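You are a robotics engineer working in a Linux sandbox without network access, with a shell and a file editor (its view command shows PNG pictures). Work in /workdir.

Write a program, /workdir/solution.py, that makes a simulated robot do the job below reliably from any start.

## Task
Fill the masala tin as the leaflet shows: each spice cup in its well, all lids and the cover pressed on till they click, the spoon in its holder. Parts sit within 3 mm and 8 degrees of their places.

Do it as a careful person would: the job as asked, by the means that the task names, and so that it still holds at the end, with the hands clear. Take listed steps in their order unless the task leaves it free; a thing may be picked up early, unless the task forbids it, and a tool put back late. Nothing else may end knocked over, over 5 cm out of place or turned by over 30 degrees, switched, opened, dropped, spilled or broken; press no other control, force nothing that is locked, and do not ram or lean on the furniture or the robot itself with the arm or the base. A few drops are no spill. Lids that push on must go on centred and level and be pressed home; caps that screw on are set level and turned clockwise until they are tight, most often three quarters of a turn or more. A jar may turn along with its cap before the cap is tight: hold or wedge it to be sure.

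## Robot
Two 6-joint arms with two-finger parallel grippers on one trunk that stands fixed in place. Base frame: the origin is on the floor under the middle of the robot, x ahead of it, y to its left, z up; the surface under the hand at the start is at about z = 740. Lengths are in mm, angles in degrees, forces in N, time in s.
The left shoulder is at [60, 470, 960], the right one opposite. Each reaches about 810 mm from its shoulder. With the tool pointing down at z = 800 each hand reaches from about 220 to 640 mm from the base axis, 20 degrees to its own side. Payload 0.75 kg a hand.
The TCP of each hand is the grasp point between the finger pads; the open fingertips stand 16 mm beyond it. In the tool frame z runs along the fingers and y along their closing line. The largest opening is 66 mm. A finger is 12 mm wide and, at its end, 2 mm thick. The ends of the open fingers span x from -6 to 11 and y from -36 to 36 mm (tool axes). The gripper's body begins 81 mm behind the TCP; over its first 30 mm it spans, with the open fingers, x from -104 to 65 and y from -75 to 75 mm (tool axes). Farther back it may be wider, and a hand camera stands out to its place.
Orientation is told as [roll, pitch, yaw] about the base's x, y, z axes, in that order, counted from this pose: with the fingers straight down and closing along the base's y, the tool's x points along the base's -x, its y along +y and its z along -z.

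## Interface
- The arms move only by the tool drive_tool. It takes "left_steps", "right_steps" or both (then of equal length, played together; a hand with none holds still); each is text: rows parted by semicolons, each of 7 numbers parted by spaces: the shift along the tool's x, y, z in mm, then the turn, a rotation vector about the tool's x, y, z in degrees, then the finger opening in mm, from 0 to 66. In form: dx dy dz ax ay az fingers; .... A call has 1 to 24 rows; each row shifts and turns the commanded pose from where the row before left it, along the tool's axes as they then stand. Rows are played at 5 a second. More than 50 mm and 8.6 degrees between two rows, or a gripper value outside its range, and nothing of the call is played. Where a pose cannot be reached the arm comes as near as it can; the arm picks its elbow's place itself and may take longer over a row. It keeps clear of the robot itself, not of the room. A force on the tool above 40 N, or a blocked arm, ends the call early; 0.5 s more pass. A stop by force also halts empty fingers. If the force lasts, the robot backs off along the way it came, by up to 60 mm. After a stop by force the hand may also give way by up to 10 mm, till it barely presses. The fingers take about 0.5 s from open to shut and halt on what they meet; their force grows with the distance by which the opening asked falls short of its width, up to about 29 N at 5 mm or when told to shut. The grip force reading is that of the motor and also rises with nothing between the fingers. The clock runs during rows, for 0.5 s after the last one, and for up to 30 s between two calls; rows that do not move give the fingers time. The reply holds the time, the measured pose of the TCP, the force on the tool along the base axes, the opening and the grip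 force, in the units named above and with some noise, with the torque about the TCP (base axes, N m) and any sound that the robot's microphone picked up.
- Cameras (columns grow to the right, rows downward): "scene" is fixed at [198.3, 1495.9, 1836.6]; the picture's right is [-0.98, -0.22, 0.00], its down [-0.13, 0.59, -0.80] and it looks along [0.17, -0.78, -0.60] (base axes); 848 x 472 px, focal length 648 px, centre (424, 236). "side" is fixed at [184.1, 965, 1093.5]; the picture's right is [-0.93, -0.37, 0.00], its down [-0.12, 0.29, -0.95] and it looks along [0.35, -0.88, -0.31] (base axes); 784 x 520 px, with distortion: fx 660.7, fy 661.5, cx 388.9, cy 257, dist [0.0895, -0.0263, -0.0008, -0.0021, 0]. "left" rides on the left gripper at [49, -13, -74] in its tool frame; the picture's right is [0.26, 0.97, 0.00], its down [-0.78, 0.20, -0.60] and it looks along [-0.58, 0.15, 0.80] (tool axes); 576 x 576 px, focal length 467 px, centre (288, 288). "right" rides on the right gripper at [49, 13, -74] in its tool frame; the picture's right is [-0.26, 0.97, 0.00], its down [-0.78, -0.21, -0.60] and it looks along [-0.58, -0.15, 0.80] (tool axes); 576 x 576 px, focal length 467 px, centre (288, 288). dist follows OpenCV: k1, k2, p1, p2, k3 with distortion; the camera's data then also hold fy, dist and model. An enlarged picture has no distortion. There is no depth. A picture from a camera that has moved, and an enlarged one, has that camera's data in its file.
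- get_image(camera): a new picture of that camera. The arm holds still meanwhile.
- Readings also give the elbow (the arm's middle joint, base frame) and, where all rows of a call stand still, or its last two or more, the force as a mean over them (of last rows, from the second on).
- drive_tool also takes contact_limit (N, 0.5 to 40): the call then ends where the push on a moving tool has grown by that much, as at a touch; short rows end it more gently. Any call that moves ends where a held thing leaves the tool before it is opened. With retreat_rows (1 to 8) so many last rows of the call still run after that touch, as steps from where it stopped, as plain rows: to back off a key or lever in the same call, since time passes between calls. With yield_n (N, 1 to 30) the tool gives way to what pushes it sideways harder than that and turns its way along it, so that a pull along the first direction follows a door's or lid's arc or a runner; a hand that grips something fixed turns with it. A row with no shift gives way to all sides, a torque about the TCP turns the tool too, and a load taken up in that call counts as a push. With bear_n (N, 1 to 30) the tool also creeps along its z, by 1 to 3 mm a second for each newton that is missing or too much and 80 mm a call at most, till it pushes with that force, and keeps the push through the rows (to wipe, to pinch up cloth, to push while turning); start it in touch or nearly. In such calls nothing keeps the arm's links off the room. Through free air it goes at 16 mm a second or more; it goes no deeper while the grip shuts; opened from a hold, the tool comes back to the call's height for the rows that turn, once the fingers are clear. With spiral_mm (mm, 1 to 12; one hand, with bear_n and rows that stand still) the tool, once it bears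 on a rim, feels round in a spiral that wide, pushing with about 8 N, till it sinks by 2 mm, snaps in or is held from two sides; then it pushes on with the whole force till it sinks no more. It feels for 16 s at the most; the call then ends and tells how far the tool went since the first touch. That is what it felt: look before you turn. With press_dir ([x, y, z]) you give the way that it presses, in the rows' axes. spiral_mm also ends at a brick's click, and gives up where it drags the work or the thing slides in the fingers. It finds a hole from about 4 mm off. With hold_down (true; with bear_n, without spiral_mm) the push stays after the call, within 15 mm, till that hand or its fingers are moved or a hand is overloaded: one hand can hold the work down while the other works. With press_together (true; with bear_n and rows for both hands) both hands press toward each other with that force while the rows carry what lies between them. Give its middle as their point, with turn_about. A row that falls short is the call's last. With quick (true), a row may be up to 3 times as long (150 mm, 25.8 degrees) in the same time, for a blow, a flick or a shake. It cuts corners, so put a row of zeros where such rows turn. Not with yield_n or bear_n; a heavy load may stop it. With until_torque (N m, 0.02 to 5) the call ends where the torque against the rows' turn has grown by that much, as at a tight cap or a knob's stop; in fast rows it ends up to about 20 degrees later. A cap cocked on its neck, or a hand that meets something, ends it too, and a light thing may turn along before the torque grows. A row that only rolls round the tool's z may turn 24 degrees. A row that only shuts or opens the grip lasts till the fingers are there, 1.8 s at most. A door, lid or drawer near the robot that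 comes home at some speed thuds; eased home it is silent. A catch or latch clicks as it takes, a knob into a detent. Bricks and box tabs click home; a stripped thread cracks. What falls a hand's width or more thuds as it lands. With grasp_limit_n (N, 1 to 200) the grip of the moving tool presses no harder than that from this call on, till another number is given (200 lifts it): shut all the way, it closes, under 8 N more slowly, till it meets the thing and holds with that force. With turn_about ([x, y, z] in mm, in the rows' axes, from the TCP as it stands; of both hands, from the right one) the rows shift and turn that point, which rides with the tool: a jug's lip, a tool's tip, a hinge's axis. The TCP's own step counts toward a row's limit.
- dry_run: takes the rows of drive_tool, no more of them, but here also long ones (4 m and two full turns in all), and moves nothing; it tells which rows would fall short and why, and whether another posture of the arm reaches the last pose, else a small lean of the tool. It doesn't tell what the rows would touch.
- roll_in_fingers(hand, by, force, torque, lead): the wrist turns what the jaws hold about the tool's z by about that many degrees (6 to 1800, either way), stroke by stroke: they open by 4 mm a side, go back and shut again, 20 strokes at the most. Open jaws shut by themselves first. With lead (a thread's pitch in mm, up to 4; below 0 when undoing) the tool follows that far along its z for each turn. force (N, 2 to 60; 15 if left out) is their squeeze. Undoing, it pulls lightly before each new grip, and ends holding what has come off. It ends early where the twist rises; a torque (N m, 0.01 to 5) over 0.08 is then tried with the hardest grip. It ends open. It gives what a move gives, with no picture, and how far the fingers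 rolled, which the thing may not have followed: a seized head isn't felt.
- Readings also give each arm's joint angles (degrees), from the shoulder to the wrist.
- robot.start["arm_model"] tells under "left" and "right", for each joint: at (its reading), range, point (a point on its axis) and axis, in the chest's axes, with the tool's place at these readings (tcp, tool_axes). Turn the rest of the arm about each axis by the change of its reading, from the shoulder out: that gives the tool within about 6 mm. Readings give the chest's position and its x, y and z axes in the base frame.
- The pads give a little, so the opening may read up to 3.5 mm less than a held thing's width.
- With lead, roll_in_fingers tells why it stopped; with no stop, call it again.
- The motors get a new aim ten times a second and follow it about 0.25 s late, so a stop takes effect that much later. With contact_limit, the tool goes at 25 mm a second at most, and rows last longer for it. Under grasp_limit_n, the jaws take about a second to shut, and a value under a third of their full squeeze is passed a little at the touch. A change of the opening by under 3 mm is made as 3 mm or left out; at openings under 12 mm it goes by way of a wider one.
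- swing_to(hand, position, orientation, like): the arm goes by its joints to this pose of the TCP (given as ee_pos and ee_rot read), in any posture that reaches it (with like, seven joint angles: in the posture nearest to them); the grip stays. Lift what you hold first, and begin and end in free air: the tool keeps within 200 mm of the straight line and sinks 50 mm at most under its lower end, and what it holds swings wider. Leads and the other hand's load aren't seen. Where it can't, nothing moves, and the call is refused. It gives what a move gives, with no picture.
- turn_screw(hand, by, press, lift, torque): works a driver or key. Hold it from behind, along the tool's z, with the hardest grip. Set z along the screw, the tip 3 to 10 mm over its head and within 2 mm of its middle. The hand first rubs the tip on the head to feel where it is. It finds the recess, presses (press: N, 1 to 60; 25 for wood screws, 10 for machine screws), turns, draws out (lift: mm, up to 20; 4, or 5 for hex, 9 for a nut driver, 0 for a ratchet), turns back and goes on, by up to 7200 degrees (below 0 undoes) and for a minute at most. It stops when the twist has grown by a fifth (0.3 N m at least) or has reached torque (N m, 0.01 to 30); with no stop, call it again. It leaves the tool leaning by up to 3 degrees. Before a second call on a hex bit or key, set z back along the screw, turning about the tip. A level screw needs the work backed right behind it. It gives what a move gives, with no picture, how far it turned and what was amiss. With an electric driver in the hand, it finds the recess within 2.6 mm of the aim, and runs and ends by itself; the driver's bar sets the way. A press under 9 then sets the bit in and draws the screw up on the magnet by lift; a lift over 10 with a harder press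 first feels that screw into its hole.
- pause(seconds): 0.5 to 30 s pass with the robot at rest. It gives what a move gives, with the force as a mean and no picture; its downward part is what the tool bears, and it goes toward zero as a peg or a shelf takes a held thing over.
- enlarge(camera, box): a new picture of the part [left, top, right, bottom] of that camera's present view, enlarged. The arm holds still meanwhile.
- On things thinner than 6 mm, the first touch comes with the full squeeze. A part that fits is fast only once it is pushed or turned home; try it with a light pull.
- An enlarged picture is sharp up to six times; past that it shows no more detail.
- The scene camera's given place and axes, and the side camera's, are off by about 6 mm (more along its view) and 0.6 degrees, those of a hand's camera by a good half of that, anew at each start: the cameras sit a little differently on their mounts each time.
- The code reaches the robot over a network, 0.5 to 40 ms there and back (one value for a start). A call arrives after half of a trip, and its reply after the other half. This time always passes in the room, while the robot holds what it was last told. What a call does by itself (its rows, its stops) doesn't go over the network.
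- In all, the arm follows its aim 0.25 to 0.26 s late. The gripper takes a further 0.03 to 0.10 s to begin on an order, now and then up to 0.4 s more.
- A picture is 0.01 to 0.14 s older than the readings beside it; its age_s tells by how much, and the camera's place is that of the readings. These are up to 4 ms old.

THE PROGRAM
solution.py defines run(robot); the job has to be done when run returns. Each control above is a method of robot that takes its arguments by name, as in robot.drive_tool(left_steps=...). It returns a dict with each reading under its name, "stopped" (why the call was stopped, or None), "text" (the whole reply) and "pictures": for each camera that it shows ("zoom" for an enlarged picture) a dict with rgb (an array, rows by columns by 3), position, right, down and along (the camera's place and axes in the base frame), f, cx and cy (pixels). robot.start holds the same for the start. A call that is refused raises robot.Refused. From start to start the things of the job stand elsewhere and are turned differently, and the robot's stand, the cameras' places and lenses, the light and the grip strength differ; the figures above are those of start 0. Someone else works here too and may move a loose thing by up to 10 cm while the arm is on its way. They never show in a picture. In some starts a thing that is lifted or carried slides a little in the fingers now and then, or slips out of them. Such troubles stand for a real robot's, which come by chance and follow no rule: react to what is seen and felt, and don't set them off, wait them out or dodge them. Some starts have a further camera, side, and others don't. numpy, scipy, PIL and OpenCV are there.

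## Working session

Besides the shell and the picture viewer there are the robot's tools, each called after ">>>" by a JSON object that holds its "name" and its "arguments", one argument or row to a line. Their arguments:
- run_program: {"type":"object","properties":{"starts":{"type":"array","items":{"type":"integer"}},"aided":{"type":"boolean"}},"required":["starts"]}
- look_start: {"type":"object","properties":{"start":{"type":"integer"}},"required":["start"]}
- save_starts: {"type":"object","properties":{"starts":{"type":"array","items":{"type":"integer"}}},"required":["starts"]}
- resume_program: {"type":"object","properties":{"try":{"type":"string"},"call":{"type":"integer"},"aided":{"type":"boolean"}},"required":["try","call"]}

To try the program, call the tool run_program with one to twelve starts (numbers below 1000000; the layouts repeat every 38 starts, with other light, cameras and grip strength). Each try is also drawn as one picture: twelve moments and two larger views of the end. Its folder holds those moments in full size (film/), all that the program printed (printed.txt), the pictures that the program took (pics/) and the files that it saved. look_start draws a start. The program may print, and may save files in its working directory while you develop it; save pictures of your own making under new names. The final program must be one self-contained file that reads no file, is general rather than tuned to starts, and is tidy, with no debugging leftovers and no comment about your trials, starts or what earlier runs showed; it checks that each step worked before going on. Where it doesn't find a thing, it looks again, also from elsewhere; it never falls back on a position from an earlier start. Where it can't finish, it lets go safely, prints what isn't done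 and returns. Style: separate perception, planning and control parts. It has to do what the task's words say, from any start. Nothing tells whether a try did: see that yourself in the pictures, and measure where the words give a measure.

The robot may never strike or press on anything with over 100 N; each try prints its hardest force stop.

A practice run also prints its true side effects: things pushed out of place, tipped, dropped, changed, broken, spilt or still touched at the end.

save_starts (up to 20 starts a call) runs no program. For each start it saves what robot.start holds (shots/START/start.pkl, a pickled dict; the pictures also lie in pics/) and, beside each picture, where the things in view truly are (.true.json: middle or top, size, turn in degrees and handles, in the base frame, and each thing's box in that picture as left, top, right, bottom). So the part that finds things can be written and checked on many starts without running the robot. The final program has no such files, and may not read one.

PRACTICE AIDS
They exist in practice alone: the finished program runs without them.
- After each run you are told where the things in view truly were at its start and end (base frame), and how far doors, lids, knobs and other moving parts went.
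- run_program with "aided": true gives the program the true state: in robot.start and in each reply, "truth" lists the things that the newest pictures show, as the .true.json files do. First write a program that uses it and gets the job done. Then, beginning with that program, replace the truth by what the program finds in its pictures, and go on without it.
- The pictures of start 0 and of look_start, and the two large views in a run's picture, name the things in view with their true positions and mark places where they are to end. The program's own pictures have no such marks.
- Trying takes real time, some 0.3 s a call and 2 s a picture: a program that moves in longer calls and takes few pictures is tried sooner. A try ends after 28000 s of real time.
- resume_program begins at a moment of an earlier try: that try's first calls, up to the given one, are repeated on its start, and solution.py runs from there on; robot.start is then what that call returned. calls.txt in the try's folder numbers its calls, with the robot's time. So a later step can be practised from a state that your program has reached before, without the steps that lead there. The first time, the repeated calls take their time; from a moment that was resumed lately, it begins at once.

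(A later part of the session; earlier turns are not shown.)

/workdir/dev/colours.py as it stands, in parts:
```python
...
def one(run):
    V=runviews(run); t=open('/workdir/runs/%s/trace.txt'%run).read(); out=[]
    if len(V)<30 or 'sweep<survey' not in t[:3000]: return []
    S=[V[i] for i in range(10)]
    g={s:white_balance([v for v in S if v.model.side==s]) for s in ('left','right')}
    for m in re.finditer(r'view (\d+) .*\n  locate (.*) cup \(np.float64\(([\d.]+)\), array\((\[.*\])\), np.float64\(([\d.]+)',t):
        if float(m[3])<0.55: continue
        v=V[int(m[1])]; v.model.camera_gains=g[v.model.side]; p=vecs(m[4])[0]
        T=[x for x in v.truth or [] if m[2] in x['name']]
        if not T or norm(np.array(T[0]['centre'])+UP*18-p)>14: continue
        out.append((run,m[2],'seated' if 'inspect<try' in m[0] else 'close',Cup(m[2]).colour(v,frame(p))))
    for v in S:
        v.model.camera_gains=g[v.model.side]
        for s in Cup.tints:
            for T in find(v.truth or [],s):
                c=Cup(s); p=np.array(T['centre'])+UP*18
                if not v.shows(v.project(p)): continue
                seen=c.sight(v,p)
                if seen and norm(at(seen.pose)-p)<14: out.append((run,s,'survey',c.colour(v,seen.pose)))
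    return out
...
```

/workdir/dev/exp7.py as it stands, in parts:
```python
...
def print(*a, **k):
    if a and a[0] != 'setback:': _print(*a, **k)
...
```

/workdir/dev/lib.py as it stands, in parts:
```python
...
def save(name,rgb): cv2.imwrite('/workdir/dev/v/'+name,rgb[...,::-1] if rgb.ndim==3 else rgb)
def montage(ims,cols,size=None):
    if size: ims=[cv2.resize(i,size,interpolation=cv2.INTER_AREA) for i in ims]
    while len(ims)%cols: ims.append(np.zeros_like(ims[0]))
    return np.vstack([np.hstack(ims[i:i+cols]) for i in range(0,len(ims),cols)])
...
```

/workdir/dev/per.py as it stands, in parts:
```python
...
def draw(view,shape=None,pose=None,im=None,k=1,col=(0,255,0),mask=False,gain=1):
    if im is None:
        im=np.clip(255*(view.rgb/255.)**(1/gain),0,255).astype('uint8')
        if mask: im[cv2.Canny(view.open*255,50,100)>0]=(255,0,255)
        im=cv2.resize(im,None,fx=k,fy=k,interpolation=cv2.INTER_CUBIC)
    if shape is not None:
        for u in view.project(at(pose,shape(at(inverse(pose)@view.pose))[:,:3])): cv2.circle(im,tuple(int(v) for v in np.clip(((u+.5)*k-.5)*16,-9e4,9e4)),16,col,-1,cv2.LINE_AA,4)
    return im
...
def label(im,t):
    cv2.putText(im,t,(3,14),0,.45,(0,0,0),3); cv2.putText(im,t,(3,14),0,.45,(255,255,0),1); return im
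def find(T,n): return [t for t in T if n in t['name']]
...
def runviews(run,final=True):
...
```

```bash
cd /workdir && sed -n '/view 168 /,$p' runs/035_start253/trace.txt | sed 's/lead \[[^]]*\]//; s/np.float64//g; s/array//g; s/<try_to_install.*//' | grep -v -E 'sweep|w 6[56]' | cut -c1-150 | head -64; cd dev; cat > t.py <<'E'
from per import *
V=runviews('035_start253')
save('z.png',montage([label(draw(V[n],gain=1.3),'%d'%n) for n in (161,162,163,164,167,168,169,170)],4,(400,400)))
for n in (167,168,169,170): print(n,find(V.rec[n]['truth'],'spoon'))
E
python t.py
```

```text
  view 168 l look_at<inspect
  tin 0.47 0.87 [449.44 -54.31 740.65] 86.1 0.2
  locate spoon None
  view 169 l look_at<inspect
  tin 0.53 0.59 [448.22 -53.59 741.51] 86.2 0.5
  locate spoon None
  view 170 l look_at<inspect
  tin 0.62 0.33 [449.25 -54.38 741.08] 86.3 0.2
  locate spoon None
SETBACK the spoon is not where it was
  view 171 l look_at<seek<fetch
  view 172 l look_at<seek<fetch
  find spoon 11 [436.  64. 749.]
  view 178 l look_at<seek<fetch
  view 179 l look_at<seek<fetch
  find spoon 22 [436.  64. 749.]
  locate spoon ((0.71), ([436.23,  61.83, 744.61]), (87.8))
pick spoon left 25.77 [38.86 55.87 62.13 28.33 63.56 83.76] lean 112 (0, 3) False at [436.23  61.83 744.61] 88
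    1007.2 l tip [436.4  61.4 844.1]  F [-6.  5.  1.] w 40.0 0.0  
    1009.3 l tip [448.2  50.  806.5]  F [1. 1. 3.] w 39.4 0.1 stopped in row 7 (left hand): the force on the tool passed its limit at 40 N (the readin
SETBACK the left arm was stopped: stopped in row 7 (left hand): the force on the tool passed its limit at 40 N (the readings are from after the stop);
  view 180 l look_at<seek<fetch
  view 181 l look_at<seek<fetch
  find spoon 15 [437.  65. 750.]
  view 187 l look_at<seek<fetch
  view 188 l look_at<seek<fetch
  find spoon 21 [435.  63. 747.]
  locate spoon ((0.7), ([436.95,  61.46, 743.86]), (88.5))
pick spoon left 24.73 [39.2  54.26 65.34 28.22 59.62 82.85] lean 112 (0, 3) False at [436.95  61.46 743.86] 89
    1096.1 l tip [436.6  62.6 841.6]  F [-8.  8.  0.] w 40.0 0.1  ['stops so far: 1, the hardest at 40 N']
    1098.0 l tip [436.8  61.9 762.3]  F [-10.  10.  12.] w 39.0 0.2  ['stops so far: 1, the hardest at 40 N']
  view 189 l grip<fetch
  before grip 0.61 1.0 [-1.98  0.28  1.56] 87.8
    1099.0 l tip [438.   61.6 761.7]  F [-8.  8. 10.] w 39.0 0.1  ['stops so far: 1, the hardest at 40 N']
    1099.9 l tip [438.1  61.3 761.6]  F [ 5. -1.  8.] w 39.0 0.1  ['stops so far: 1, the hardest at 40 N']
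    1100.8 l tip [437.3  62.3 759.4]  F [-5.  5. 10.] w 39.4 0.0  ['stops so far: 1, the hardest at 40 N']
    1101.7 l tip [435.4  64.  756. ]  F [ 2. -1.  1.] w 40.0 0.1  ['stops so far: 1, the hardest at 40 N']
    1103.1 l tip [436.5  61.1 743.2]  F [-6.  6.  7.] w 39.4 0.0  ['stops so far: 1, the hardest at 40 N']
    1104.0 l tip [436.1  61.8 741.9]  F [ 4. -4.  2.] w 39.7 0.1  ['stops so far: 1, the hardest at 40 N']
    1104.9 l tip [436.4  61.6 742.7]  F [-6.  6.  0.] w 19.2 32.9  ['stops so far: 1, the hardest at 40 N']
    1105.6 l tip [436.5  61.6 742.7]  F [-6.  4.  1.] w 19.2 32.5  ['stops so far: 1, the hardest at 40 N']
    1107.4 l tip [438.4  61.8 765.2]  F [ 9. -7. -5.] w 19.2 33.2  ['stops so far: 1, the hardest at 40 N']
    1108.5 l tip [439.1  63.1 786.5]  F [ 1. -1. -5.] w 19.2 33.7  ['stops so far: 1, the hardest at 40 N']
  view 190 l check_load<lift<fetch
  in hand 0.57 0.66 0.86 [ 2.5  0.  13. ] [ 2.44 -0.2  11.05] [-2.49  0.97  0.  ]
place spoon [inf] [-180]
lay [462.05 465.68 754.7 ] 82
    1112.6 l tip [462.3 466.1 845.7]  F [ 8. -1. -3.] w 19.2 33.3  ['stops so far: 1, the hardest at 40 N']
  view 191 l check_load<lay_aside<set_down<fetch
  in hand 0.69 0.7 0.85 [ 2.44 -0.2  11.05] [ 2.56 -0.19 10.52] [-0.56  0.04 -0.  ]
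    1116.0 l tip [460.9 465.7 747.4]  F [-6. -0.  5.] w 19.2 33.3  ['stops so far: 1, the hardest at 40 N']
    1116.9 l tip [461.8 465.3 747.7]  F [-1. -0. -0.] w 30.1 0.0  ['stops so far: 1, the hardest at 40 N']
    1117.6 l tip [461.8 465.3 747.7]  F [-1.  1. -1.] w 30.1 0.0  ['stops so far: 1, the hardest at 40 N']
    1119.1 l tip [459.9 463.9 776.2]  F [ 2.  0. -5.] w 30.1 0.0  ['stops so far: 1, the hardest at 40 N']
SETBACK the spoon needs another grip
  view 192 l look_at<seek<fetch
  view 193 l look_at<seek<fetch
  find spoon 16 [461. 468. 752.]
  view 199 l look_at<seek<fetch
  view 200 l look_at<seek<fetch
  find spoon 17 [461. 468. 752.]
  locate spoon ((0.68), ([461.33, 466.68, 744.  ]), (88.5))
pick spoon left 8.5 [ 26.15  39.81 117.8  -75.7   53.33 151.27] lean 36 (0, 3) True at [461.33 466.68 744.  ] 88
    1199.3 l tip [461.8 472.3 845.5]  F [ 1. -0.  3.] w 40.0 0.1  ['stops so far: 1, the hardest at 40 N']
167 [{'name': 'brass spice spoon', 'centre': [452.0, 66.0, 792.0], 'size': [21.0, 7.0, 77.0], 'yaw': 141.0, 'tilt': 22, 'foot_top_z': [753.0, 831.0]}]
168 [{'name': 'brass spice spoon', 'centre': [444.0, 76.0, 744.0], 'size': [21.0, 7.0, 77.0], 'yaw': 147.0, 'tilt': 90, 'foot_top_z': [739.0, 748.0]}]
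169 [{'name': 'brass spice spoon', 'centre': [444.0, 76.0, 744.0], 'size': [21.0, 7.0, 77.0], 'yaw': 147.0, 'tilt': 90, 'foot_top_z': [739.0, 748.0]}]
170 [{'name': 'brass spice spoon', 'centre': [444.0, 76.0, 744.0], 'size': [21.0, 7.0, 77.0], 'yaw': 147.0, 'tilt': 90, 'foot_top_z': [739.0, 748.0]}]
```

View /workdir/dev/v/z.png

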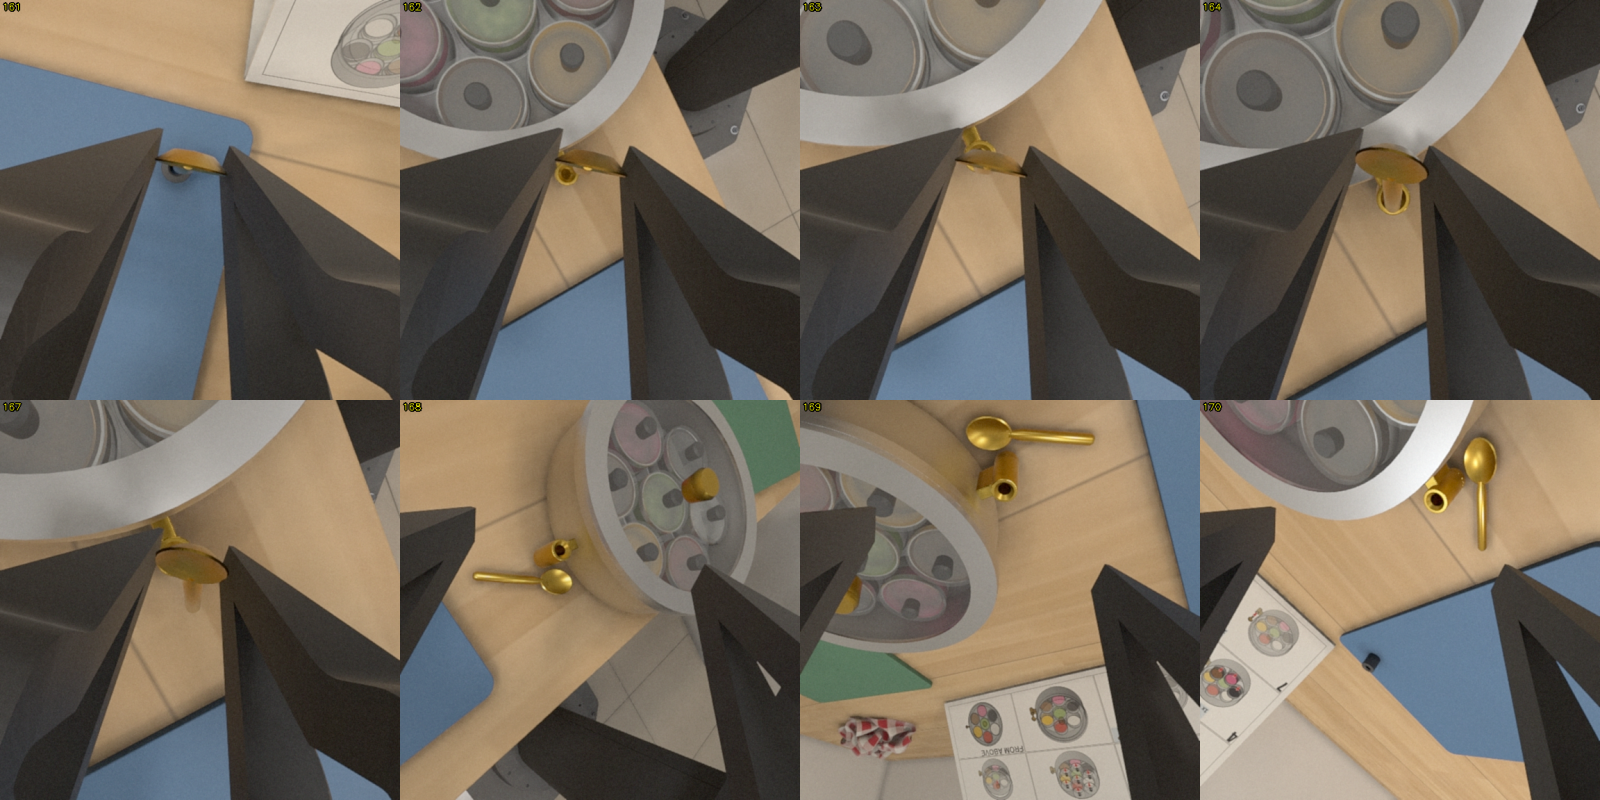

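```bash
cd /workdir && sed -n '/view 200 /,$p' runs/035_start253/trace.txt | sed "s/lead \[[^]]*\]//; s/np.float64//g; s/array//g; s/<try_to_install.*//; s/\['stops.*//" | grep -v -E 'sweep|w 6[56]|seek|find spoon' | cut -c1-130 | head -70; for d in runs/02[2-9]_* runs/03*; do awk '/=====/{n=$2" "$3} /SETBACK.*held thing left/{print n}' $d/trace.txt; done | sed 's/lid.*/lid/' | sort | uniq -c; ls -d runs/02[2-9]_* runs/03* | wc -l
```

```text
  locate spoon ((0.68), ([461.33, 466.68, 744.  ]), (88.5))
pick spoon left 8.5 [ 26.15  39.81 117.8  -75.7   53.33 151.27] lean 36 (0, 3) True at [461.33 466.68 744.  ] 88
    1199.3 l tip [461.8 472.3 845.5]  F [ 1. -0.  3.] w 40.0 0.1  
    1201.2 l tip [465.4 469.9 760.6]  F [-4.  2.  4.] w 40.0 0.1  
  view 201 l grip<fetch
  before grip 0.53 1.0 [-1.69 -2.84 -0.3 ] 91.4
    1202.2 l tip [461.9 465.6 760.5]  F [0. 1. 1.] w 40.0 0.0  
    1203.5 l tip [463.4 465.4 748.9]  F [-8. -1. 16.] w 39.4 0.1  
    1204.4 l tip [463.4 465.3 749. ]  F [-7.  1. 16.] w 39.4 0.1  
    1205.3 l tip [463.4 465.3 748.9]  F [-6. -0. 18.] w 39.4 0.0  
    1206.4 l tip [463.5 465.4 748.9]  F [-7. -1. 22.] w 39.4 0.1  
    1207.3 l tip [467.5 462.4 749.4]  F [ 4. -0.  0.] w 3.8 33.2  
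    1208.0 l tip [467.4 462.4 749.4]  F [ 4. -1.  0.] w 3.8 33.0  
SETBACK the fingers do not hold the spoon
    1208.9 l tip [467.2 461.9 749.5]  F [-1.  0.  0.] w 29.8 0.5  
    1209.7 l tip [467.2 461.9 749.5]  F [-1.  0. -1.] w 29.8 0.2  
    1211.2 l tip [465.  462.6 777.5]  F [ 4. -2. -6.] w 29.8 0.1  
  locate spoon ((0.64), ([478.73, 462.51, 744.76]), (88.9))
pick spoon left 7.26 [ 25.76  42.74 109.49 -67.92  57.6  147.12] lean 36 (0, 3) True at [478.73 462.51 744.76] 89
    1297.0 l tip [478.6 466.5 844.4]  F [ 6. -3. -4.] w 39.7 0.0  
    1298.9 l tip [482.2 465.1 761.1]  F [-3.  3.  3.] w 39.7 0.1  
  view 211 l grip<fetch
  before grip 0.52 1.0 [ 0.62 -0.5  -1.93] 91.8
    1299.9 l tip [481.2 464.3 760.3]  F [0. 0. 2.] w 39.7 0.2  
    1301.2 l tip [482.2 464.9 748.9]  F [-10.   2.  14.] w 40.3 2.3  
    1302.1 l tip [482.2 464.7 748.8]  F [-4. -2. 14.] w 40.6 2.5  
    1303.0 l tip [482.2 464.7 748.8]  F [-4. -2. 17.] w 40.6 2.4  
    1304.0 l tip [482.3 464.9 748.7]  F [-7. -1. 21.] w 40.6 1.6  
    1304.9 l tip [483.1 464.5 749.6]  F [ 2. -1. -0.] w 18.9 33.3  
    1305.6 l tip [483.  464.5 749.7]  F [ 2. -1. -1.] w 18.9 32.7  
    1307.3 l tip [480.8 465.7 773.4]  F [ 5. -1. -6.] w 18.9 33.3  
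    1308.5 l tip [478.4 467.2 796.3]  F [ 4. -1. -6.] w 18.9 32.8  
  view 212 l check_load<lift<fetch
  in hand 0.31 0.47 0.82 [ 2.5 -0.  13. ] [-0.4  -0.14 11.09] [-3.58 -0.46  0.  ]
place spoon [0.88] [0]
    1313.9 l tip [394.7 151.3 889.9]  F [-5.  6. -0.] w 18.9 32.5  
    1317.4 l tip [458.5  59.2 900.5]  F [-2.  3.  1.] w 18.9 33.6  
  view 213 l check_load<hover<set_down<fetch
  in hand 0.14 0.38 0.89 [-0.4  -0.14 11.09] [ 1.07 -0.19 13.49] [-4.83  1.   -0.01]
  tin 0.18 0.37 [443.82 -54.41 740.99] 85.1 0.1
  tin again None
SETBACK the tin is not where it was
    1321.3 l tip [364.8 480.4 950.6]  F [ 5. -3. -1.] w 18.9 32.6  
  view 214 r look_at<find_tin
  tin 0.26 0.95 [454.67 -62.78 739.82] 84.4 0.1
  tin again ((0.64), (0.95), ([455.53, -68.07, 740.46]), (80.1))
  view 215 r look_at<find_tin
  tin 0.58 0.86 [455.84 -68.08 740.03] 80.1 0.2
  holder 80.11833094010161
place spoon [0.65] [0]
    1334.8 l tip [478.2  46.  897.6]  F [-4.  7.  0.] w 18.9 33.4  
  view 216 l check_load<hover<set_down
  in hand 0.29 0.55 0.83 [-0.4  -0.14 11.09] [ 0.96 -0.55 12.01] [ 0.31 -1.28 -0.  ]
  tin 0.58 0.35 [456.29 -68.71 738.99] 80.0 0.5
  hover 33 [ -0.48  -3.3  -56.65] 1.2
    1336.8 l tip [477.8  43.5 840.9]  F [ 0. -1.  2.] w 18.9 32.6  
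  view 217 l hover<set_down
  tin 0.61 0.21 [456.32 -68.62 738.99] 79.8 0.6
  hover 33 [-0.02 -0.02  0.11] 0.3
    1339.6 l tip [494.4  46.5 833.6]  F [ 5.  0. 16.] w 18.9 32.7  
  lowered [16.52  2.56 21.45] [ 4.9  0.5 15.8]
  view 218 l check_load<set_down
  in hand 0.15 0.31 0.8 [ 0.96 -0.55 12.01] [ 3.06 -0.87 14.51] [-0.05  0.64 -0.  ]
  sunk [  5.64 -15.85  25.37] 2.7
    1341.8 l tip [495.5  48.4 866.3]  F [ 1. -1. -5.] w 18.6 32.1  
    1343.1 l tip [478.4  45.7 900.8]  F [ 1. -0. -5.] w 18.6 33.2  
  view 219 l check_load<hover<set_down
  in hand 0.3 0.36 0.81 [ 0.96 -0.55 12.01] [-1.37 -0.64 10.41] [ 1.29  0.28 -0.  ]
  tin 0.56 0.36 [456.59 -68.55 738.86] 80.0 0.5
  hover 33 [ -0.26  -0.18 -59.95] 0.9
      7 cardamom cup
      1 chilli cup
      2 cover 0
      3 cumin cup
      2 mustard cup
      1 rock salt
      4 rose petal
      3 turmeric cup
124
```

```bash
cd /workdir && cat src/30_planning.py && cat src/50_job.py
```

```text
# =============================================================================
# Planning
# =============================================================================

TRAVEL_HEIGHT = TABLE + 100  # above all things of the job
FINGERTIPS = np.array([2.5, 0.0, 16.0])
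HALF_WIDTH = 725.0  # of the room that the hands may use
BULGES = np.array([(0, 55, -104, 40), (0, -55, -104, 40), (45, 15, -88, 30), (45, -15, -88, 30), (-84, 0, -112, 32),
                   (0, 0, -200, 45)])


class Hold(NamedTuple):
    """The fingers close across a thing's axis, and the hand leans about their closing line."""
    height: float  # of the grip, from the thing's origin
    bite: float  # how far the fingertips reach past the grip
    width: float  # the opening as it reads while the thing is held
    opening: float  # on the way to the grip
    release: float  # the opening that lets go
    squeeze: float  # N
    leans: tuple = tuple(range(-48, 49, 4))  # off the thing's axis
    sides: tuple = (0,)  # turns about the thing's axis
    slack: float = 0.0  # how far the shutting fingers may turn a thing that is not round


class Seating(NamedTuple):
    entry: float  # how far the thing sinks from the mouth of its seat
    drop: float  # how far above its seat it is let go
    press: float  # N at the most, until it clicks


class Plan(NamedTuple):
    cost: float
    tool: np.ndarray  # the tool's pose at the grip
    held: np.ndarray  # the thing's pose in the tool's axes
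    hold: Hold
    direct: bool  # or else by way of a free spot on the table, to be gripped anew there


# The first hold of each kind is the usual one; the second is for what has fallen.
ALL_ROUND = tuple(range(-164, 165, 4))
HOLDS = {Cup: [Hold(-5, 6, 53, 66, 58, 14), Hold(-18, 6, 53, 66, 66, 14, ALL_ROUND)],
         Lid: [Hold(10.8, 8, 13.5, 40, 26, 200), Hold(-1, 4, 55, 66, 66, 14, ALL_ROUND)],
         Cover: [Hold(16, 13, 23, 50, 45, 200)],
         Spoon: [Hold(0.7, 8, 4, 34, 24, 200, tuple(range(-48, 9, 4)), (0, 180), 36),
                 Hold(0, 3, 19.5, 40, 30, 200, tuple(range(-136, 137, 4)), (90, 270), 8)]}
SEATINGS = {Cup: Seating(12, 2, 0), Lid: Seating(6, 0, 28), Cover: Seating(13, 1, 32), Spoon: Seating(28, 4, 0)}
DETOUR = 4.0  # the cost of a second grip
HOPELESS = 36.0


def hand_spheres(opening):
    """The hand as spheres in the tool's axes: x, y, z and radius."""
    finger = [(2.5 + side * (4 + flare * h), opening / 2 + 1 + back * h, 16 - h, 1)
              for h in (0, 5, 10, 18, 26, 34, 42) for side in (-1, 1) for flare, back in ((0.33, 0), (0.2, 0.47))]
    half = np.array(finger + [(0, opening / 2 + 16, -60, 30), (0, 20, -104, 40)])
    return np.vstack([half, half * [1, -1, 1, 1], BULGES, (-50, 0, -112, 32), (0, 0, -150, 58), (0, 0, -190, 58)])


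def spheres_at(tools, spheres):
    return np.swapaxes(tools[..., :3, :3] @ spheres[:, :3].T + tools[..., :3, 3:], -1, -2)


def clearance(beside, over):
    """Distance from a block, given how far a point is beside it and over it."""
    return np.hypot(np.maximum(beside, 0), np.maximum(over, 0)) + np.minimum(np.maximum(beside, over), 0)


def crowding(columns, tools, opening):
    """0 where the hand is well clear of the table and of some columns, and the more the nearer it comes."""
    spheres = hand_spheres(opening)
    x, y, z = np.moveaxis(spheres_at(tools, spheres), -1, 0)
    clear = z - TABLE - 2
    for column_x, column_y, inner, outer, top in columns:
        if x.min() - 160 < column_x < x.max() + 160 and y.min() - 160 < column_y < y.max() + 160:
            out = np.hypot(x - column_x, y - column_y)
            within = np.hypot(tools[..., 0, 3:] - column_x, tools[..., 1, 3:] - column_y) < inner
            beside = np.where(within, np.maximum(out - outer - 20, inner - out), out - outer)
            clear = np.minimum(clear, clearance(beside, z - top))
    least = np.min(clear - spheres[:, 3], -1)
    return (np.maximum(6 - least, 0) / 4) ** 2 + np.maximum(14 - least, 0) / 40


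def strain(model, tools):
    """How near tool poses come to the joints' limits, to dead points, to the robot and to the unseen room beside it.

    It is 0 when at ease, and infinite when beyond.
    """
    q = model.joints(tools)
    room = np.minimum(q - [-60, -60, 22, -130, 16, -168], [110, 68, 165, 130, 123, 168] - q) / [5, 5, 16, 60, 25, 15]
    points = spheres_at(tools, BULGES)
    body = np.minimum(clearance(points[..., 0] - 220, points[..., 2] - 832),
                      clearance(model.distance(points) - 110, points[..., 2] - 915))
    around = np.minimum((body - BULGES[:, 3] - 5) / 20, (HALF_WIDTH - np.abs(points[..., 1]) - BULGES[:, 3]) / 60)
    room = np.concatenate([room, around.min(-1, keepdims=True)], -1)
    return np.where(np.all(room > 0, -1), np.sum(np.clip(1 - room, 0, 1) ** 2, -1), np.inf)


def effort(model, tools, joints):
    """The largest turn of a joint on the way to tool poses, in right angles."""
    return np.nan_to_num(np.abs(model.joints(tools) - joints), nan=1e3).max(-1) / 90


def awkwardness(arm, columns, tools, opening):
    """The cost of working at tool poses and of coming down to them."""
    model, above = arm.model, shifted(tools, UP * 90)
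    costs = strain(model, tools) + strain(model, above) + 0.1 * effort(model, tools, arm.joints)
    costs[effort(model, tools, model.joints(above)) > 0.7] = np.inf
    within = np.isfinite(costs)
    if within.any():
        costs[within] += crowding(columns, tools[within], opening)
    return costs


class Grips:
    """All the grips of one hold on a thing, as poses of the tool in the thing's axes."""

    def __init__(self, thing, hold=None):
        self.thing, self.hold = thing, hold or HOLDS[type(thing)][0]
        self.round = not isinstance(thing, Spoon)
        self.leans, sides = np.array(list(itertools.product(self.hold.leans, self.hold.sides))).T
        pads = frame(UP * self.hold.bite - FINGERTIPS)
        self.tools = np.array([frame(UP * self.hold.height, about_z(side) @ about_y(lean) @ FINGERS_DOWN) @ pads
                               for lean, side in zip(self.leans, sides)])
        if self.round:
            self.costs = (self.leans / np.where(self.leans > 0, 40, 30)) ** 2
        else:
            self.costs = (self.leans / 50) ** 2 + (self.leans < -30)

    def picking(self, arm, scene):
        """For each grip: its cost where the thing lies, and the tool's pose."""
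        spins = np.arange(0, 360, 6) if self.round else np.arange(-self.hold.slack, self.hold.slack + 1, 4)
        tools = (self.thing.pose @ spun(spins))[:, None] @ self.tools
        costs = awkwardness(arm, scene.columns(but=[self.thing]), tools, self.hold.opening)
        costs += (2 * tools[..., 2, 1]) ** 4 + (0 if self.round else (spins[:, None] / self.hold.slack) ** 2)
        return costs.min(0), tools[costs.argmin(0), np.arange(len(self.tools))]

    def placing(self, arm, scene, seat, held=None):
        """For each grip, or for the way the thing is held: the cost at a seat, and the turn on it."""
        spins = np.arange(-180, 180, 4 if self.round else 2)
        seats = shifted(seat, UP * SEATINGS[type(self.thing)].drop) @ spun(spins)
        tools = seats[:, None] @ (self.tools if held is None else inverse(held)[None])
        costs = awkwardness(arm, scene.columns(but=[self.thing, *scene.under(seat)]), tools, self.hold.release)
        if self.round:  # from the outer side the camera sees more of the tin
            costs -= tools[..., :2, 0] @ (at(seat) - at(scene.tin.pose))[:2].clip(-62, 62) / 400
        else:
            costs += np.minimum((spins / 2.5) ** 2, 7 + np.abs(spins) / 90)[:, None]
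        return costs.min(0) + (self.costs if held is None else 0), spins[costs.argmin(0)]


def plan_grip(arm, scene, thing, seat):
    """The best way for an arm to take a thing towards its seat."""
    plans = []
    for rank, hold in enumerate(HOLDS[type(thing)]):
        grips = Grips(thing, hold)
        picking, tools = grips.picking(arm, scene)
        ways = {}
        if rank == 0 or not grips.round:
            ways[True] = placing = grips.placing(arm, scene, seat)[0]
        detour = (1 if grips.round else 3) * DETOUR + rank + min(placing.min(), 5)
        ways[False] = detour + np.maximum(np.abs(grips.leans) - 40, 0) / 20
        for direct, onwards in ways.items():
            i = np.argmin(picking + onwards)
            plans.append(Plan(picking[i] + onwards[i], tools[i], inverse(grips.tools[i]), hold, direct))
        if plans[0].cost < DETOUR:
            break
    return min(plans, key=lambda plan: plan.cost)


def approach(thing, plan):
    """The tool's pose over a grip, with the fingertips just clear of the thing."""
    closing = plan.tool[:3, 1]
    way = unit(UP - closing[2] * closing)
    top = np.max((at(thing.pose, thing.body) - at(thing.pose, UP * plan.hold.height)) @ way)
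    return shifted(plan.tool, way * (top + plan.hold.bite + 10))


def share_out(arms, scene, lids, seats):
    """For each seat the lid that suits it best, all in all."""
    costs = np.full((len(seats), len(lids)), 1e3)
    for arm in arms:
        picking = np.array([Grips(lid).picking(arm, scene)[0] for lid in lids])
        placing = np.array([Grips(Lid()).placing(arm, scene, seat)[0] for seat in seats])
        costs = np.minimum(costs, np.min(placing[:, None] + picking, -1))
    note('lid costs', costs.round(1))  # DEV
    return {seat: lids[lid] for seat, lid in zip(*linear_sum_assignment(costs))}


def viewpoint(arm, scene, target, distances, slant=0.0, edge_on=(0, 0, 0), like=None, roll=None):
    """The tool pose from which the hand's camera sees a point well clear of the fingers.

    As far as may be, it looks from a slant off the vertical and edge on to the plane with a given normal,
    with the joints like some others or with the hand rolled as told.
    """
    model = arm.model
    ray = model.mount[:3, :3] @ unit(np.array([0, -0.19, 1]))
    angles = list(itertools.product(range(-48, 49, 8), range(-24, 25, 12), range(0, 360, 15)))
    turns = np.tile(frame(target), (len(angles), 1, 1))
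    turns[:, :3, :3] = Rotation.from_euler('yxz', angles, degrees=True).as_matrix() @ FINGERS_DOWN
    tools = np.vstack([turns @ frame(-at(model.mount) - ray * distance) for distance in distances])
    tools = tools[np.isfinite(strain(model, tools))]
    if not len(tools):
        return None
    rays = tools[:, :3, :3] @ ray
    costs = ((np.degrees(np.arccos(-rays[:, 2])) - slant) / 30) ** 2 + 6 * (rays @ edge_on) ** 2
    costs += 0.2 * strain(model, tools) + lift_needed(scene, tools, hand_spheres(66))
    costs += norm(tools[:, :3, 3] - target, axis=1) / 500
    if roll is None:
        costs += 0.4 * effort(model, tools, arm.joints if like is None else like)
    else:
        costs += np.abs(model.joints(tools)[:, 5] - roll) / 40
    return tools[np.argmin(costs)]


def seat_in_view(model, tool, mouth):
    """The tool pose, moved towards its camera's side until that sees a seat's mouth."""
    tools = [shifted(tool, towards(heading(tool[:3, 0])) * shift) for shift in range(0, 121, 10)]
    rays = [unit(at(inverse(tool @ model.mount), mouth)) for tool in tools]
    return min(zip(tools, rays), key=lambda pair: strain(model, pair[0]) / 10 + max(-pair[1][1], 0.38))[0]


def waiting_place(arm):
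    """The joint positions at which an arm holds its load upright and out of the other arm's way."""
    model = arm.model
    tools = frame(at(model.shoulder, (300, 0, 0))) @ spun(range(0, 360, 15)) @ frame(axes=arm.tool[:3, :3])
    return model.joints(tools[np.argmin(strain(model, tools) + effort(model, tools, arm.joints))])


def lift_needed(scene, tools, spheres):
    """By how much tool poses have to be raised for the hand and its load to pass over everything."""
    x, y, z = np.moveaxis(spheres_at(tools, spheres), -1, 0)
    needed = np.full(z.shape, TRAVEL_HEIGHT)
    for column_x, column_y, _, outer, top in scene.easel[scene.easel[:, 0] < x.max() + 100]:
        near = np.hypot(x - column_x, y - column_y) < outer + spheres[:, 3] + 10
        needed[near] = np.maximum(needed[near], top + 10)
    return np.max(needed + spheres[:, 3] - z, -1).clip(0)


def route(model, scene, start, goal, spheres, loaded):
    """Joint positions from one place to another: high enough, and without tipping a load more than need be."""
    parts = np.linspace(0, 1, int(np.abs(goal - start).max() / 2) + 3)
    tools = np.array([model.tool(start + (goal - start) * t) for t in parts])
    if loaded:
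        ups = np.outer(1 - parts, tools[0, 2, :3]) + np.outer(parts, tools[-1, 2, :3])
        tools = np.array([frame(at(tool, -UP * model.HAND), swing(tool[:3, :3] @ up, UP) @ tool[:3, :3])
                          for tool, up in zip(tools, ups)]) @ frame(UP * model.HAND)
    tools[:, 2, 3] += lift_needed(scene, tools, spheres)
    tools = np.array([model.tool(start), *tools, model.tool(goal)])
    joints = model.joints(tools)
    usable = np.isfinite(joints).all(1)
    tools, joints = tools[usable], np.clip(joints[usable], model.LOWEST + 1.5, model.HIGHEST - 1.5)
    rows = np.cumsum([0] + [max(distance / 36, angle / 7.5) for distance, angle in map(gap, tools, tools[1:])])
    count = int(rows[-1]) + 1
    marks = np.r_[0.4, np.arange(1, count), count - 0.3, count] / count * rows[-1]
    return np.array([np.interp(marks, rows, column) for column in joints.T]).T


def better_place_for_tin(models, scene):
    """The spot, with a clear straight way to it, where the arms reach the open tin best; None if it is to stay."""
    along = [scene.tin, *(thing for thing in scene.tin.contents if thing is not scene.cover)]
    if any(apart(thing.pose, scene.tin.pose) < Tin.radius for thing in scene.known(but=along)):
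        return None
    here = at(scene.tin.pose)
    spots = np.vstack([here, GRID[::2, ::2][norm(GRID[::2, ::2, :2] - here[:2], axis=-1) < 300] + UP * TABLE])
    ways = here + np.linspace(0, 1, 16)[:, None, None] * (spots - here)
    holder = at(scene.tin.pose, Tin.holder) - here
    room = np.minimum(scene.room_at(ways, but=along) - Tin.radius, scene.room_at(ways + holder, but=along) - 8)
    free = (spots[:, 0] > scene.edge + Tin.radius) & (room[-1] > 10) & np.all(room >= np.minimum(room[0] - 2, 10), 0)
    left, right = (model.distance(spots) for model in models)
    costs = np.hypot(np.maximum(left - 500, 0), np.maximum(right - 540, 0)) + 0.02 * norm(spots - here, axis=1)
    best = np.argmin(np.where(free, costs, np.inf))
    note('tin place', here, spots[best], costs[0], costs[best], left[best], right[best])  # DEV
    return spots[best] if free[best] and costs[0] > costs[best] + 25 else None


def drag_poses(arm, scene, spot):
    """Cost, start and end of a stroke in which the narrow fingers pull the tin to a spot by its inner wall."""
    tin = scene.tin
    stroke = frame(at(tin.pose), about_z(heading(spot - at(tin.pose))))
    hands = [(np.hypot(lean / 15, roll / 20), about_z(side) @ about_x(roll) @ about_y(lean) @ FINGERS_DOWN)
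< truncated lines 281-427 >
...iew)), views[-1])
        raise Setback('the %s was not made out' % thing.name)

    def check_tin(self, view):
        before = self.tin.pose
        self.scene.track_tin(view)
        if not self.scene.tin_known or apart(before, self.tin.pose) > 12:
            raise Setback('the tin is not where it was')

    def find_tin(self):
        """Makes sure of the tin's place and of its turn, with a hand that is free."""
        arm = min(self.arms, key=lambda arm: (bool(arm.load), arm is not self.at_work))
        offsets = [np.zeros(3), *140 * towards([0, 120, 240, 60, 180, 300])]
        while not self.scene.tin_known:
            if not offsets:
                raise Setback('the spoon holder was not found')
            view = self.look_at(arm, at(self.tin.pose, offsets.pop(0) + UP * 40), (300, 350))
            if not self.scene.track_tin(view):
                self.search([self.tin], [view])

    def calibrate(self, arm, rolls):
        """Views the tin with the hand rolled several ways, to learn where hand and camera truly are."""
        for roll in rolls:
            before = self.tin.pose
            view = self.look_at(arm, at(before, UP * 40), (230, 280, 330), roll=roll)
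            seen = self.scene.track_tin(view, Tin.spread)
            if seen and seen.share > 0.3:
                self.stand += apart(seen.pose, before) > 25
                self.calibration.add(view, seen, self.stand)
                self.refit([view], self.tin.pose)

    def refit(self, views, tin):
        """Solves the calibration anew, and sets the tin where the first of the views then shows it."""
        relative = inverse(views[0].pose) @ tin
        self.calibration.solve()
        Thing.sightings.cache_clear()
        for view in views:
            view.place()
        self.tin.move(level(views[0].pose @ relative))

    def survey(self):
        left, right = self.arms
        views = self.sweep(right, SURVEY[::-1]) + self.sweep(left, SURVEY)
        for model in self.models:
            own = [view for view in views if view.model is model]
            model.camera_gains *= white_balance(own)
            self.calibration.add_fingers(own)
        self.search([self.tin], views)
        for view in sorted(views, key=lambda view: -apart(view.pose, self.tin.pose)):
            for seen in self.tin.sightings(view, False)[:1]:
                self.calibration.add(view, seen, self.stand)
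                self.refit([view, *views], seen.pose)
        for arm in self.arms:
            self.calibrate(arm, (-100, 0, 100))
        for view in views:
            view.place()
        for group in self.scene.groups:
            self.search(group, views)
        self.scene.map_table(views)
        self.persist(self.bring_tin_near)
        for arm in (right, left):
            self.calibrate(arm, (-140, -70, 0, 70, 140))

    # ---- Handling

    def bring_tin_near(self):
        """Slides the tin to where both hands reach into it."""
        self.find_tin()
        spot = better_place_for_tin(self.models, self.scene)
        if spot is None:
            return
        arm = min(self.arms, key=lambda arm: drag_poses(arm, self.scene, spot)[0])
        cost, start, end = drag_poses(arm, self.scene, spot)
        if cost > HOPELESS / 3:
            return
        before = self.tin.pose
        self.travel_over(arm, start, 66)
        arm.line(shifted(start, UP * 28))
        self.check_tin(arm.look())
        arm.fingers(14)
        arm.line(start)
        arm.line(end, step=8, free=False)
        self.tin.move(shifted(self.tin.pose, spot - at(before)))
        self.stand += 1
        arm.line(blend(end, start, 12 / apart(end, start)))
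        self.scene.tin_known = False
        self.find_tin()

    def grip(self, arm, thing, seat):
        self.plan = plan = plan_grip(arm, self.scene, thing, seat)
        note('pick', thing.name, arm.side, round(plan.cost, 2), arm.model.joints(plan.tool), 'lean', round(np.degrees(np.arctan2(plan.held[0, 2], -plan.held[2, 2]))), plan.hold[:2], plan.direct, 'at', at(thing.pose), round(tilt(thing.pose)))  # DEV
        if plan.cost > HOPELESS:
            self.miss(thing, 'there is no way to grip the %s')
        ahead, tool = inverse(thing.pose) @ [approach(thing, plan), plan.tool]
        arm.anchor()
        self.travel_over(arm, thing.pose @ ahead, plan.hold.opening)
        arm.line(thing.pose @ ahead)
        spread = (3.5, 3.5, 3.5, 3, 3, 0) if thing.state == FALLEN else (2.5, 2.5, 2, 2, 2, 0)
        seen = fit(thing.outline_under_hand, [arm.look()], thing.pose, spread)
        note('  before grip', round(seen.support, 2), round(seen.share, 2), at(seen.pose) - at(thing.pose), round(tilt(seen.pose), 1))  # DEV
        if not seen.good(0.32, 0.2):
            self.miss(thing, 'the %s is no longer under the hand')
        thing.pose = seen.pose
        arm.settle(thing.pose @ ahead, within=(1.5, 1.5, 4))
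        arm.line(thing.pose @ tool, step=6, free=thing.state != FALLEN)
        arm.settle(thing.pose @ tool, within=(1.3, 1.3, 1.3), tries=3)
        arm.fingers(0, grasp_limit_n=plan.hold.squeeze)
        arm.load, arm.held = thing, plan.held
        self.check_width(arm)

    def miss(self, thing, trouble):
        """A thing that is missed twice may not stand as it seems to."""
        if thing in self.missed:
            thing.state = FALLEN
        self.missed.add(thing)
        raise Setback(trouble % thing.name)

    def lift(self, arm):
        arm.load.state = CARRIED if self.plan.direct else FALLEN
        self.pressed.discard(arm.load)
        arm.rise(25, step=6, free=False)
        arm.rise(25)
        self.check_load(arm)

    def gripping(self, arm):
        width = self.plan.hold.width
        return abs(arm.width - width) < 2.5 + width / 15

    def check_width(self, arm):
        if not self.gripping(arm):
            raise Setback('the fingers do not hold the %s' % arm.load.name)

    def check_load(self, arm):
        """Sees how the load lies in the fingers; gives the view."""
        self.check_width(arm)
        view = arm.look()
        held = pose_in_hand(arm.load, view, arm.held)
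        if held is not None:
            arm.held = held
        arm.load.pose = arm.tool @ arm.held
        return self.look_past_load(arm, view)

    def hover(self, arm, seat, height):
        """Holds the load at a height over its seat, by what the camera shows of both."""
        for _ in range(6):
            hidden = arm.load.state == LOWERED and isinstance(arm.load, Spoon)  # its end merges with the holder
            view = self.look_past_load(arm, arm.look()) if hidden else self.check_load(arm)
            arm.load.state = LOWERED
            if lay_over(self.tin.outline, view, self.tin.pose)[-1] > 0.08:
                self.check_tin(view)
            goal = self.tin.pose @ shifted(seat, UP * height) @ inverse(arm.held)
            foot = at(arm.held, -UP * arm.load.below)
            off = at(goal, foot) - at(arm.tool, foot)
            note('  hover', height, off, round(gap(goal, arm.tool)[1], 1))  # DEV
            if norm(off) > 6:
                if norm(off[:2]) > 8:
                    arm.line(shifted(goal, UP * max(-off[2], 0)))
                arm.line(goal, step=10)
                continue
            arm.settle(goal, foot, (0.8, 0.8, 2.5))
            if norm(off) < 3:
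                return
        raise Setback('the %s does not come to rest over its seat' % arm.load.name)

    def set_down(self, arm, seat):
        thing = arm.load
        entry, drop, _ = SEATINGS[type(thing)]
        cost, spin = Grips(thing, self.plan.hold).placing(arm, self.scene, self.tin.pose @ seat, arm.held)
        note('place', thing.name, cost, spin)  # DEV
        if not self.plan.direct or cost[0] > self.plan.cost + 3 * DETOUR:
            self.lay_aside(arm)
            raise Setback('the %s needs another grip' % thing.name)
        seat = seat @ spun(spin)[0]
        mouth = at(self.tin.pose @ seat, UP * (entry - thing.below))
        over = self.over(arm, self.tin.pose @ seat @ inverse(arm.held))
        spoon, sunk = isinstance(thing, Spoon), drop + min(4.5, 0.55 * entry)
        for outwards in (0, 2.5, -2.5, 0) if spoon else (0, 0, 0, 0):
            self.travel_over(arm, seat_in_view(arm.model, over, mouth) if spoon else over)
            thing.state = ARRIVED
            aim = shifted(seat, (outwards, 0, 0))
            self.hover(arm, aim, entry + 5)
            goal = self.tin.pose @ shifted(aim, UP * drop) @ inverse(arm.held)
            arm.clicked = False
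            arm.line(goal, step=3, free=False)
            note('  lowered', at(arm.tool @ arm.held) - at(goal @ arm.held), arm.force)  # DEV
            self.check_load(arm)
            inside = inverse(self.tin.pose @ seat) @ thing.pose
            note('  sunk', at(inside), round(tilt(inside), 1))  # DEV
            if arm.clicked or (inside[2, 3] < sunk and norm(inside[:2, 3]) < 6 and tilt(inside) < 5):
                return
            arm.rise(entry + 5, step=6, free=False)
        if spoon:  # anything else can be let go and looked at
            raise Setback('the spoon does not go into its holder')

    def press_home(self, arm):
        """Presses the load until it clicks. One that stays silent twice had clicked before."""
        thing = arm.load
        arm.press(SEATINGS[type(thing)].press, at(arm.held))
        home = arm.clicked or thing in self.pressed
        self.pressed.add(thing)
        return home

    def let_go(self, arm):
        arm.load.pose = arm.tool @ arm.held
        arm.load = arm.held = None
        arm.fingers(self.plan.hold.release)
        arm.rise(30, step=8)

    def lay_aside(self, arm):
        goal = laying_pose(arm, self.scene)
        if goal is None:
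            raise Setback('there is no room to lay the %s down' % arm.load.name)
        note('lay', at(goal @ arm.held), round(tilt(goal @ arm.held)))  # DEV
        arm.load.state = FALLEN
        self.travel_over(arm, goal)
        self.check_load(arm)
        lowest = at(goal @ arm.held, arm.load.body)[:, 2].min()
        arm.line(shifted(goal, UP * (TABLE + 1 - lowest)), step=8, free=False)
        self.let_go(arm)

    def sits(self, thing, seat, view):
        """Tells whether a thing that has just been located in a view sits in its seat."""
        if apart(thing.pose, self.tin.pose @ seat) > 15:
            return False
        pose = thing.pose
        self.check_tin(view)
        thing.pose, inside = pose, inverse(self.tin.pose) @ pose
        off, sight = at(pose - self.tin.pose @ seat, -UP * thing.below), unit(at(pose - view.pose))
        distance, angle = norm(off - 0.6 * (off @ sight) * sight), gap(inside, seat)[1]  # depth is judged less well
        note('confirm', thing.name, at(inside) - at(seat), round(tilt(inside), 1), round(angle, 1))  # DEV
        return (distance < 5 and angle < 5) if isinstance(thing, Spoon) else (distance < 3 and tilt(inside) < 6)

    def choose_arm(self, thing, seat):
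        """The better arm to bring a thing to its seat, and its joints at the grip."""
        plans = {arm: plan_grip(arm, self.scene, thing, self.tin.pose @ seat) for arm in self.arms}
        arm = min(plans, key=lambda arm: plans[arm].cost)
        if np.isfinite(plans[arm].cost):
            return arm, arm.model.joints(plans[arm].tool)
        return self.nearest_arm(at(thing.pose)), None

    def fetch(self, thing, seat):
        """Brings a thing to its seat, unless it sits there; it is still held if it has to be pressed."""
        if thing.state == FALLEN:
            sits = self.sits(thing, seat, self.seek(thing))
            self.bring_tin_near()
            arm, _ = self.choose_arm(thing, seat)
        else:
            self.bring_tin_near()
            arm, joints = self.choose_arm(thing, seat)
            sits = self.sits(thing, seat, self.inspect(arm, thing, joints))
        if not sits or SEATINGS[type(thing)].press:
            self.grip(arm, thing, self.tin.pose @ seat)
        arm.clicked = False
        if not sits:
            self.lift(arm)
            self.set_down(arm, seat)

    def try_to_install(self, thing, seat):
        contents = self.tin.contents
        self.find_tin()
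        if thing not in contents:
            if self.loaded_arm():
                self.set_down(self.loaded_arm(), seat)
            else:
                self.fetch(thing, seat)
            home = not SEATINGS[type(thing)].press or self.press_home(self.at_work)
            thing.state = SEATED
            if self.at_work.load:
                self.let_go(self.at_work)
            if not home:
                raise Setback('the %s did not click' % thing.name)
            contents[thing], thing.pose = seat, self.tin.pose @ seat
        if not self.sits(thing, seat, self.inspect(self.at_work, thing)):
            del contents[thing]
            raise Setback('the %s is not home' % thing.name)
        contents[thing] = frame([*at(inverse(self.tin.pose) @ thing.pose)[:2], seat[2, 3]])

    def recover(self):
        """Opens fingers that have lost their load."""
        arm = self.loaded_arm()
        if arm and not self.gripping(arm):
            arm.load.state = FALLEN
            self.let_go(arm)

    def persist(self, step, *arguments, tries=9):
        """Repeats a step until it works."""
        for left in reversed(range(tries)):
            try:
                self.recover()
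                return step(*arguments)
            except Setback as setback:
                note('SETBACK', setback)  # DEV
                print('setback:', setback)  # DEV
                if not left:
                    raise

    def install(self, thing, well=0):
        note('=====', thing.name, well)  # DEV
        self.persist(self.try_to_install, thing, self.tin.seat(thing, well))

    def fill(self):
        scene = self.scene
        self.persist(self.survey, tries=2)
        for well, cup in scene.cups.items():
            self.install(cup, well)
        self.persist(self.bring_tin_near)
        seats = [self.tin.pose @ self.tin.seat(Lid(), well) for well in range(len(Tin.wells))]
        lids = share_out(self.arms, scene, scene.lids, seats)
        for well in scene.cups:
            self.install(lids[well], well)
        self.install(scene.cover)
        self.install(scene.spoon)

    def withdraw(self):
        if self.loaded_arm():
            self.lay_aside(self.loaded_arm())
        self.travel(self.at_work, REST, 66)

    def undone(self):
        return [thing.name for group in self.scene.groups for thing in group if thing not in self.tin.contents]


def run(robot):
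    job = Job(robot)
    for step in (job.fill, lambda: job.persist(job.withdraw)):
        try:
            step()
        except Exception as trouble:  # whatever it is, the hands still have to let go and withdraw
            print('Giving up:', trouble)
    print('Not done: ' + ', '.join(job.undone()) if job.undone() else 'The tin is filled and closed.')
```

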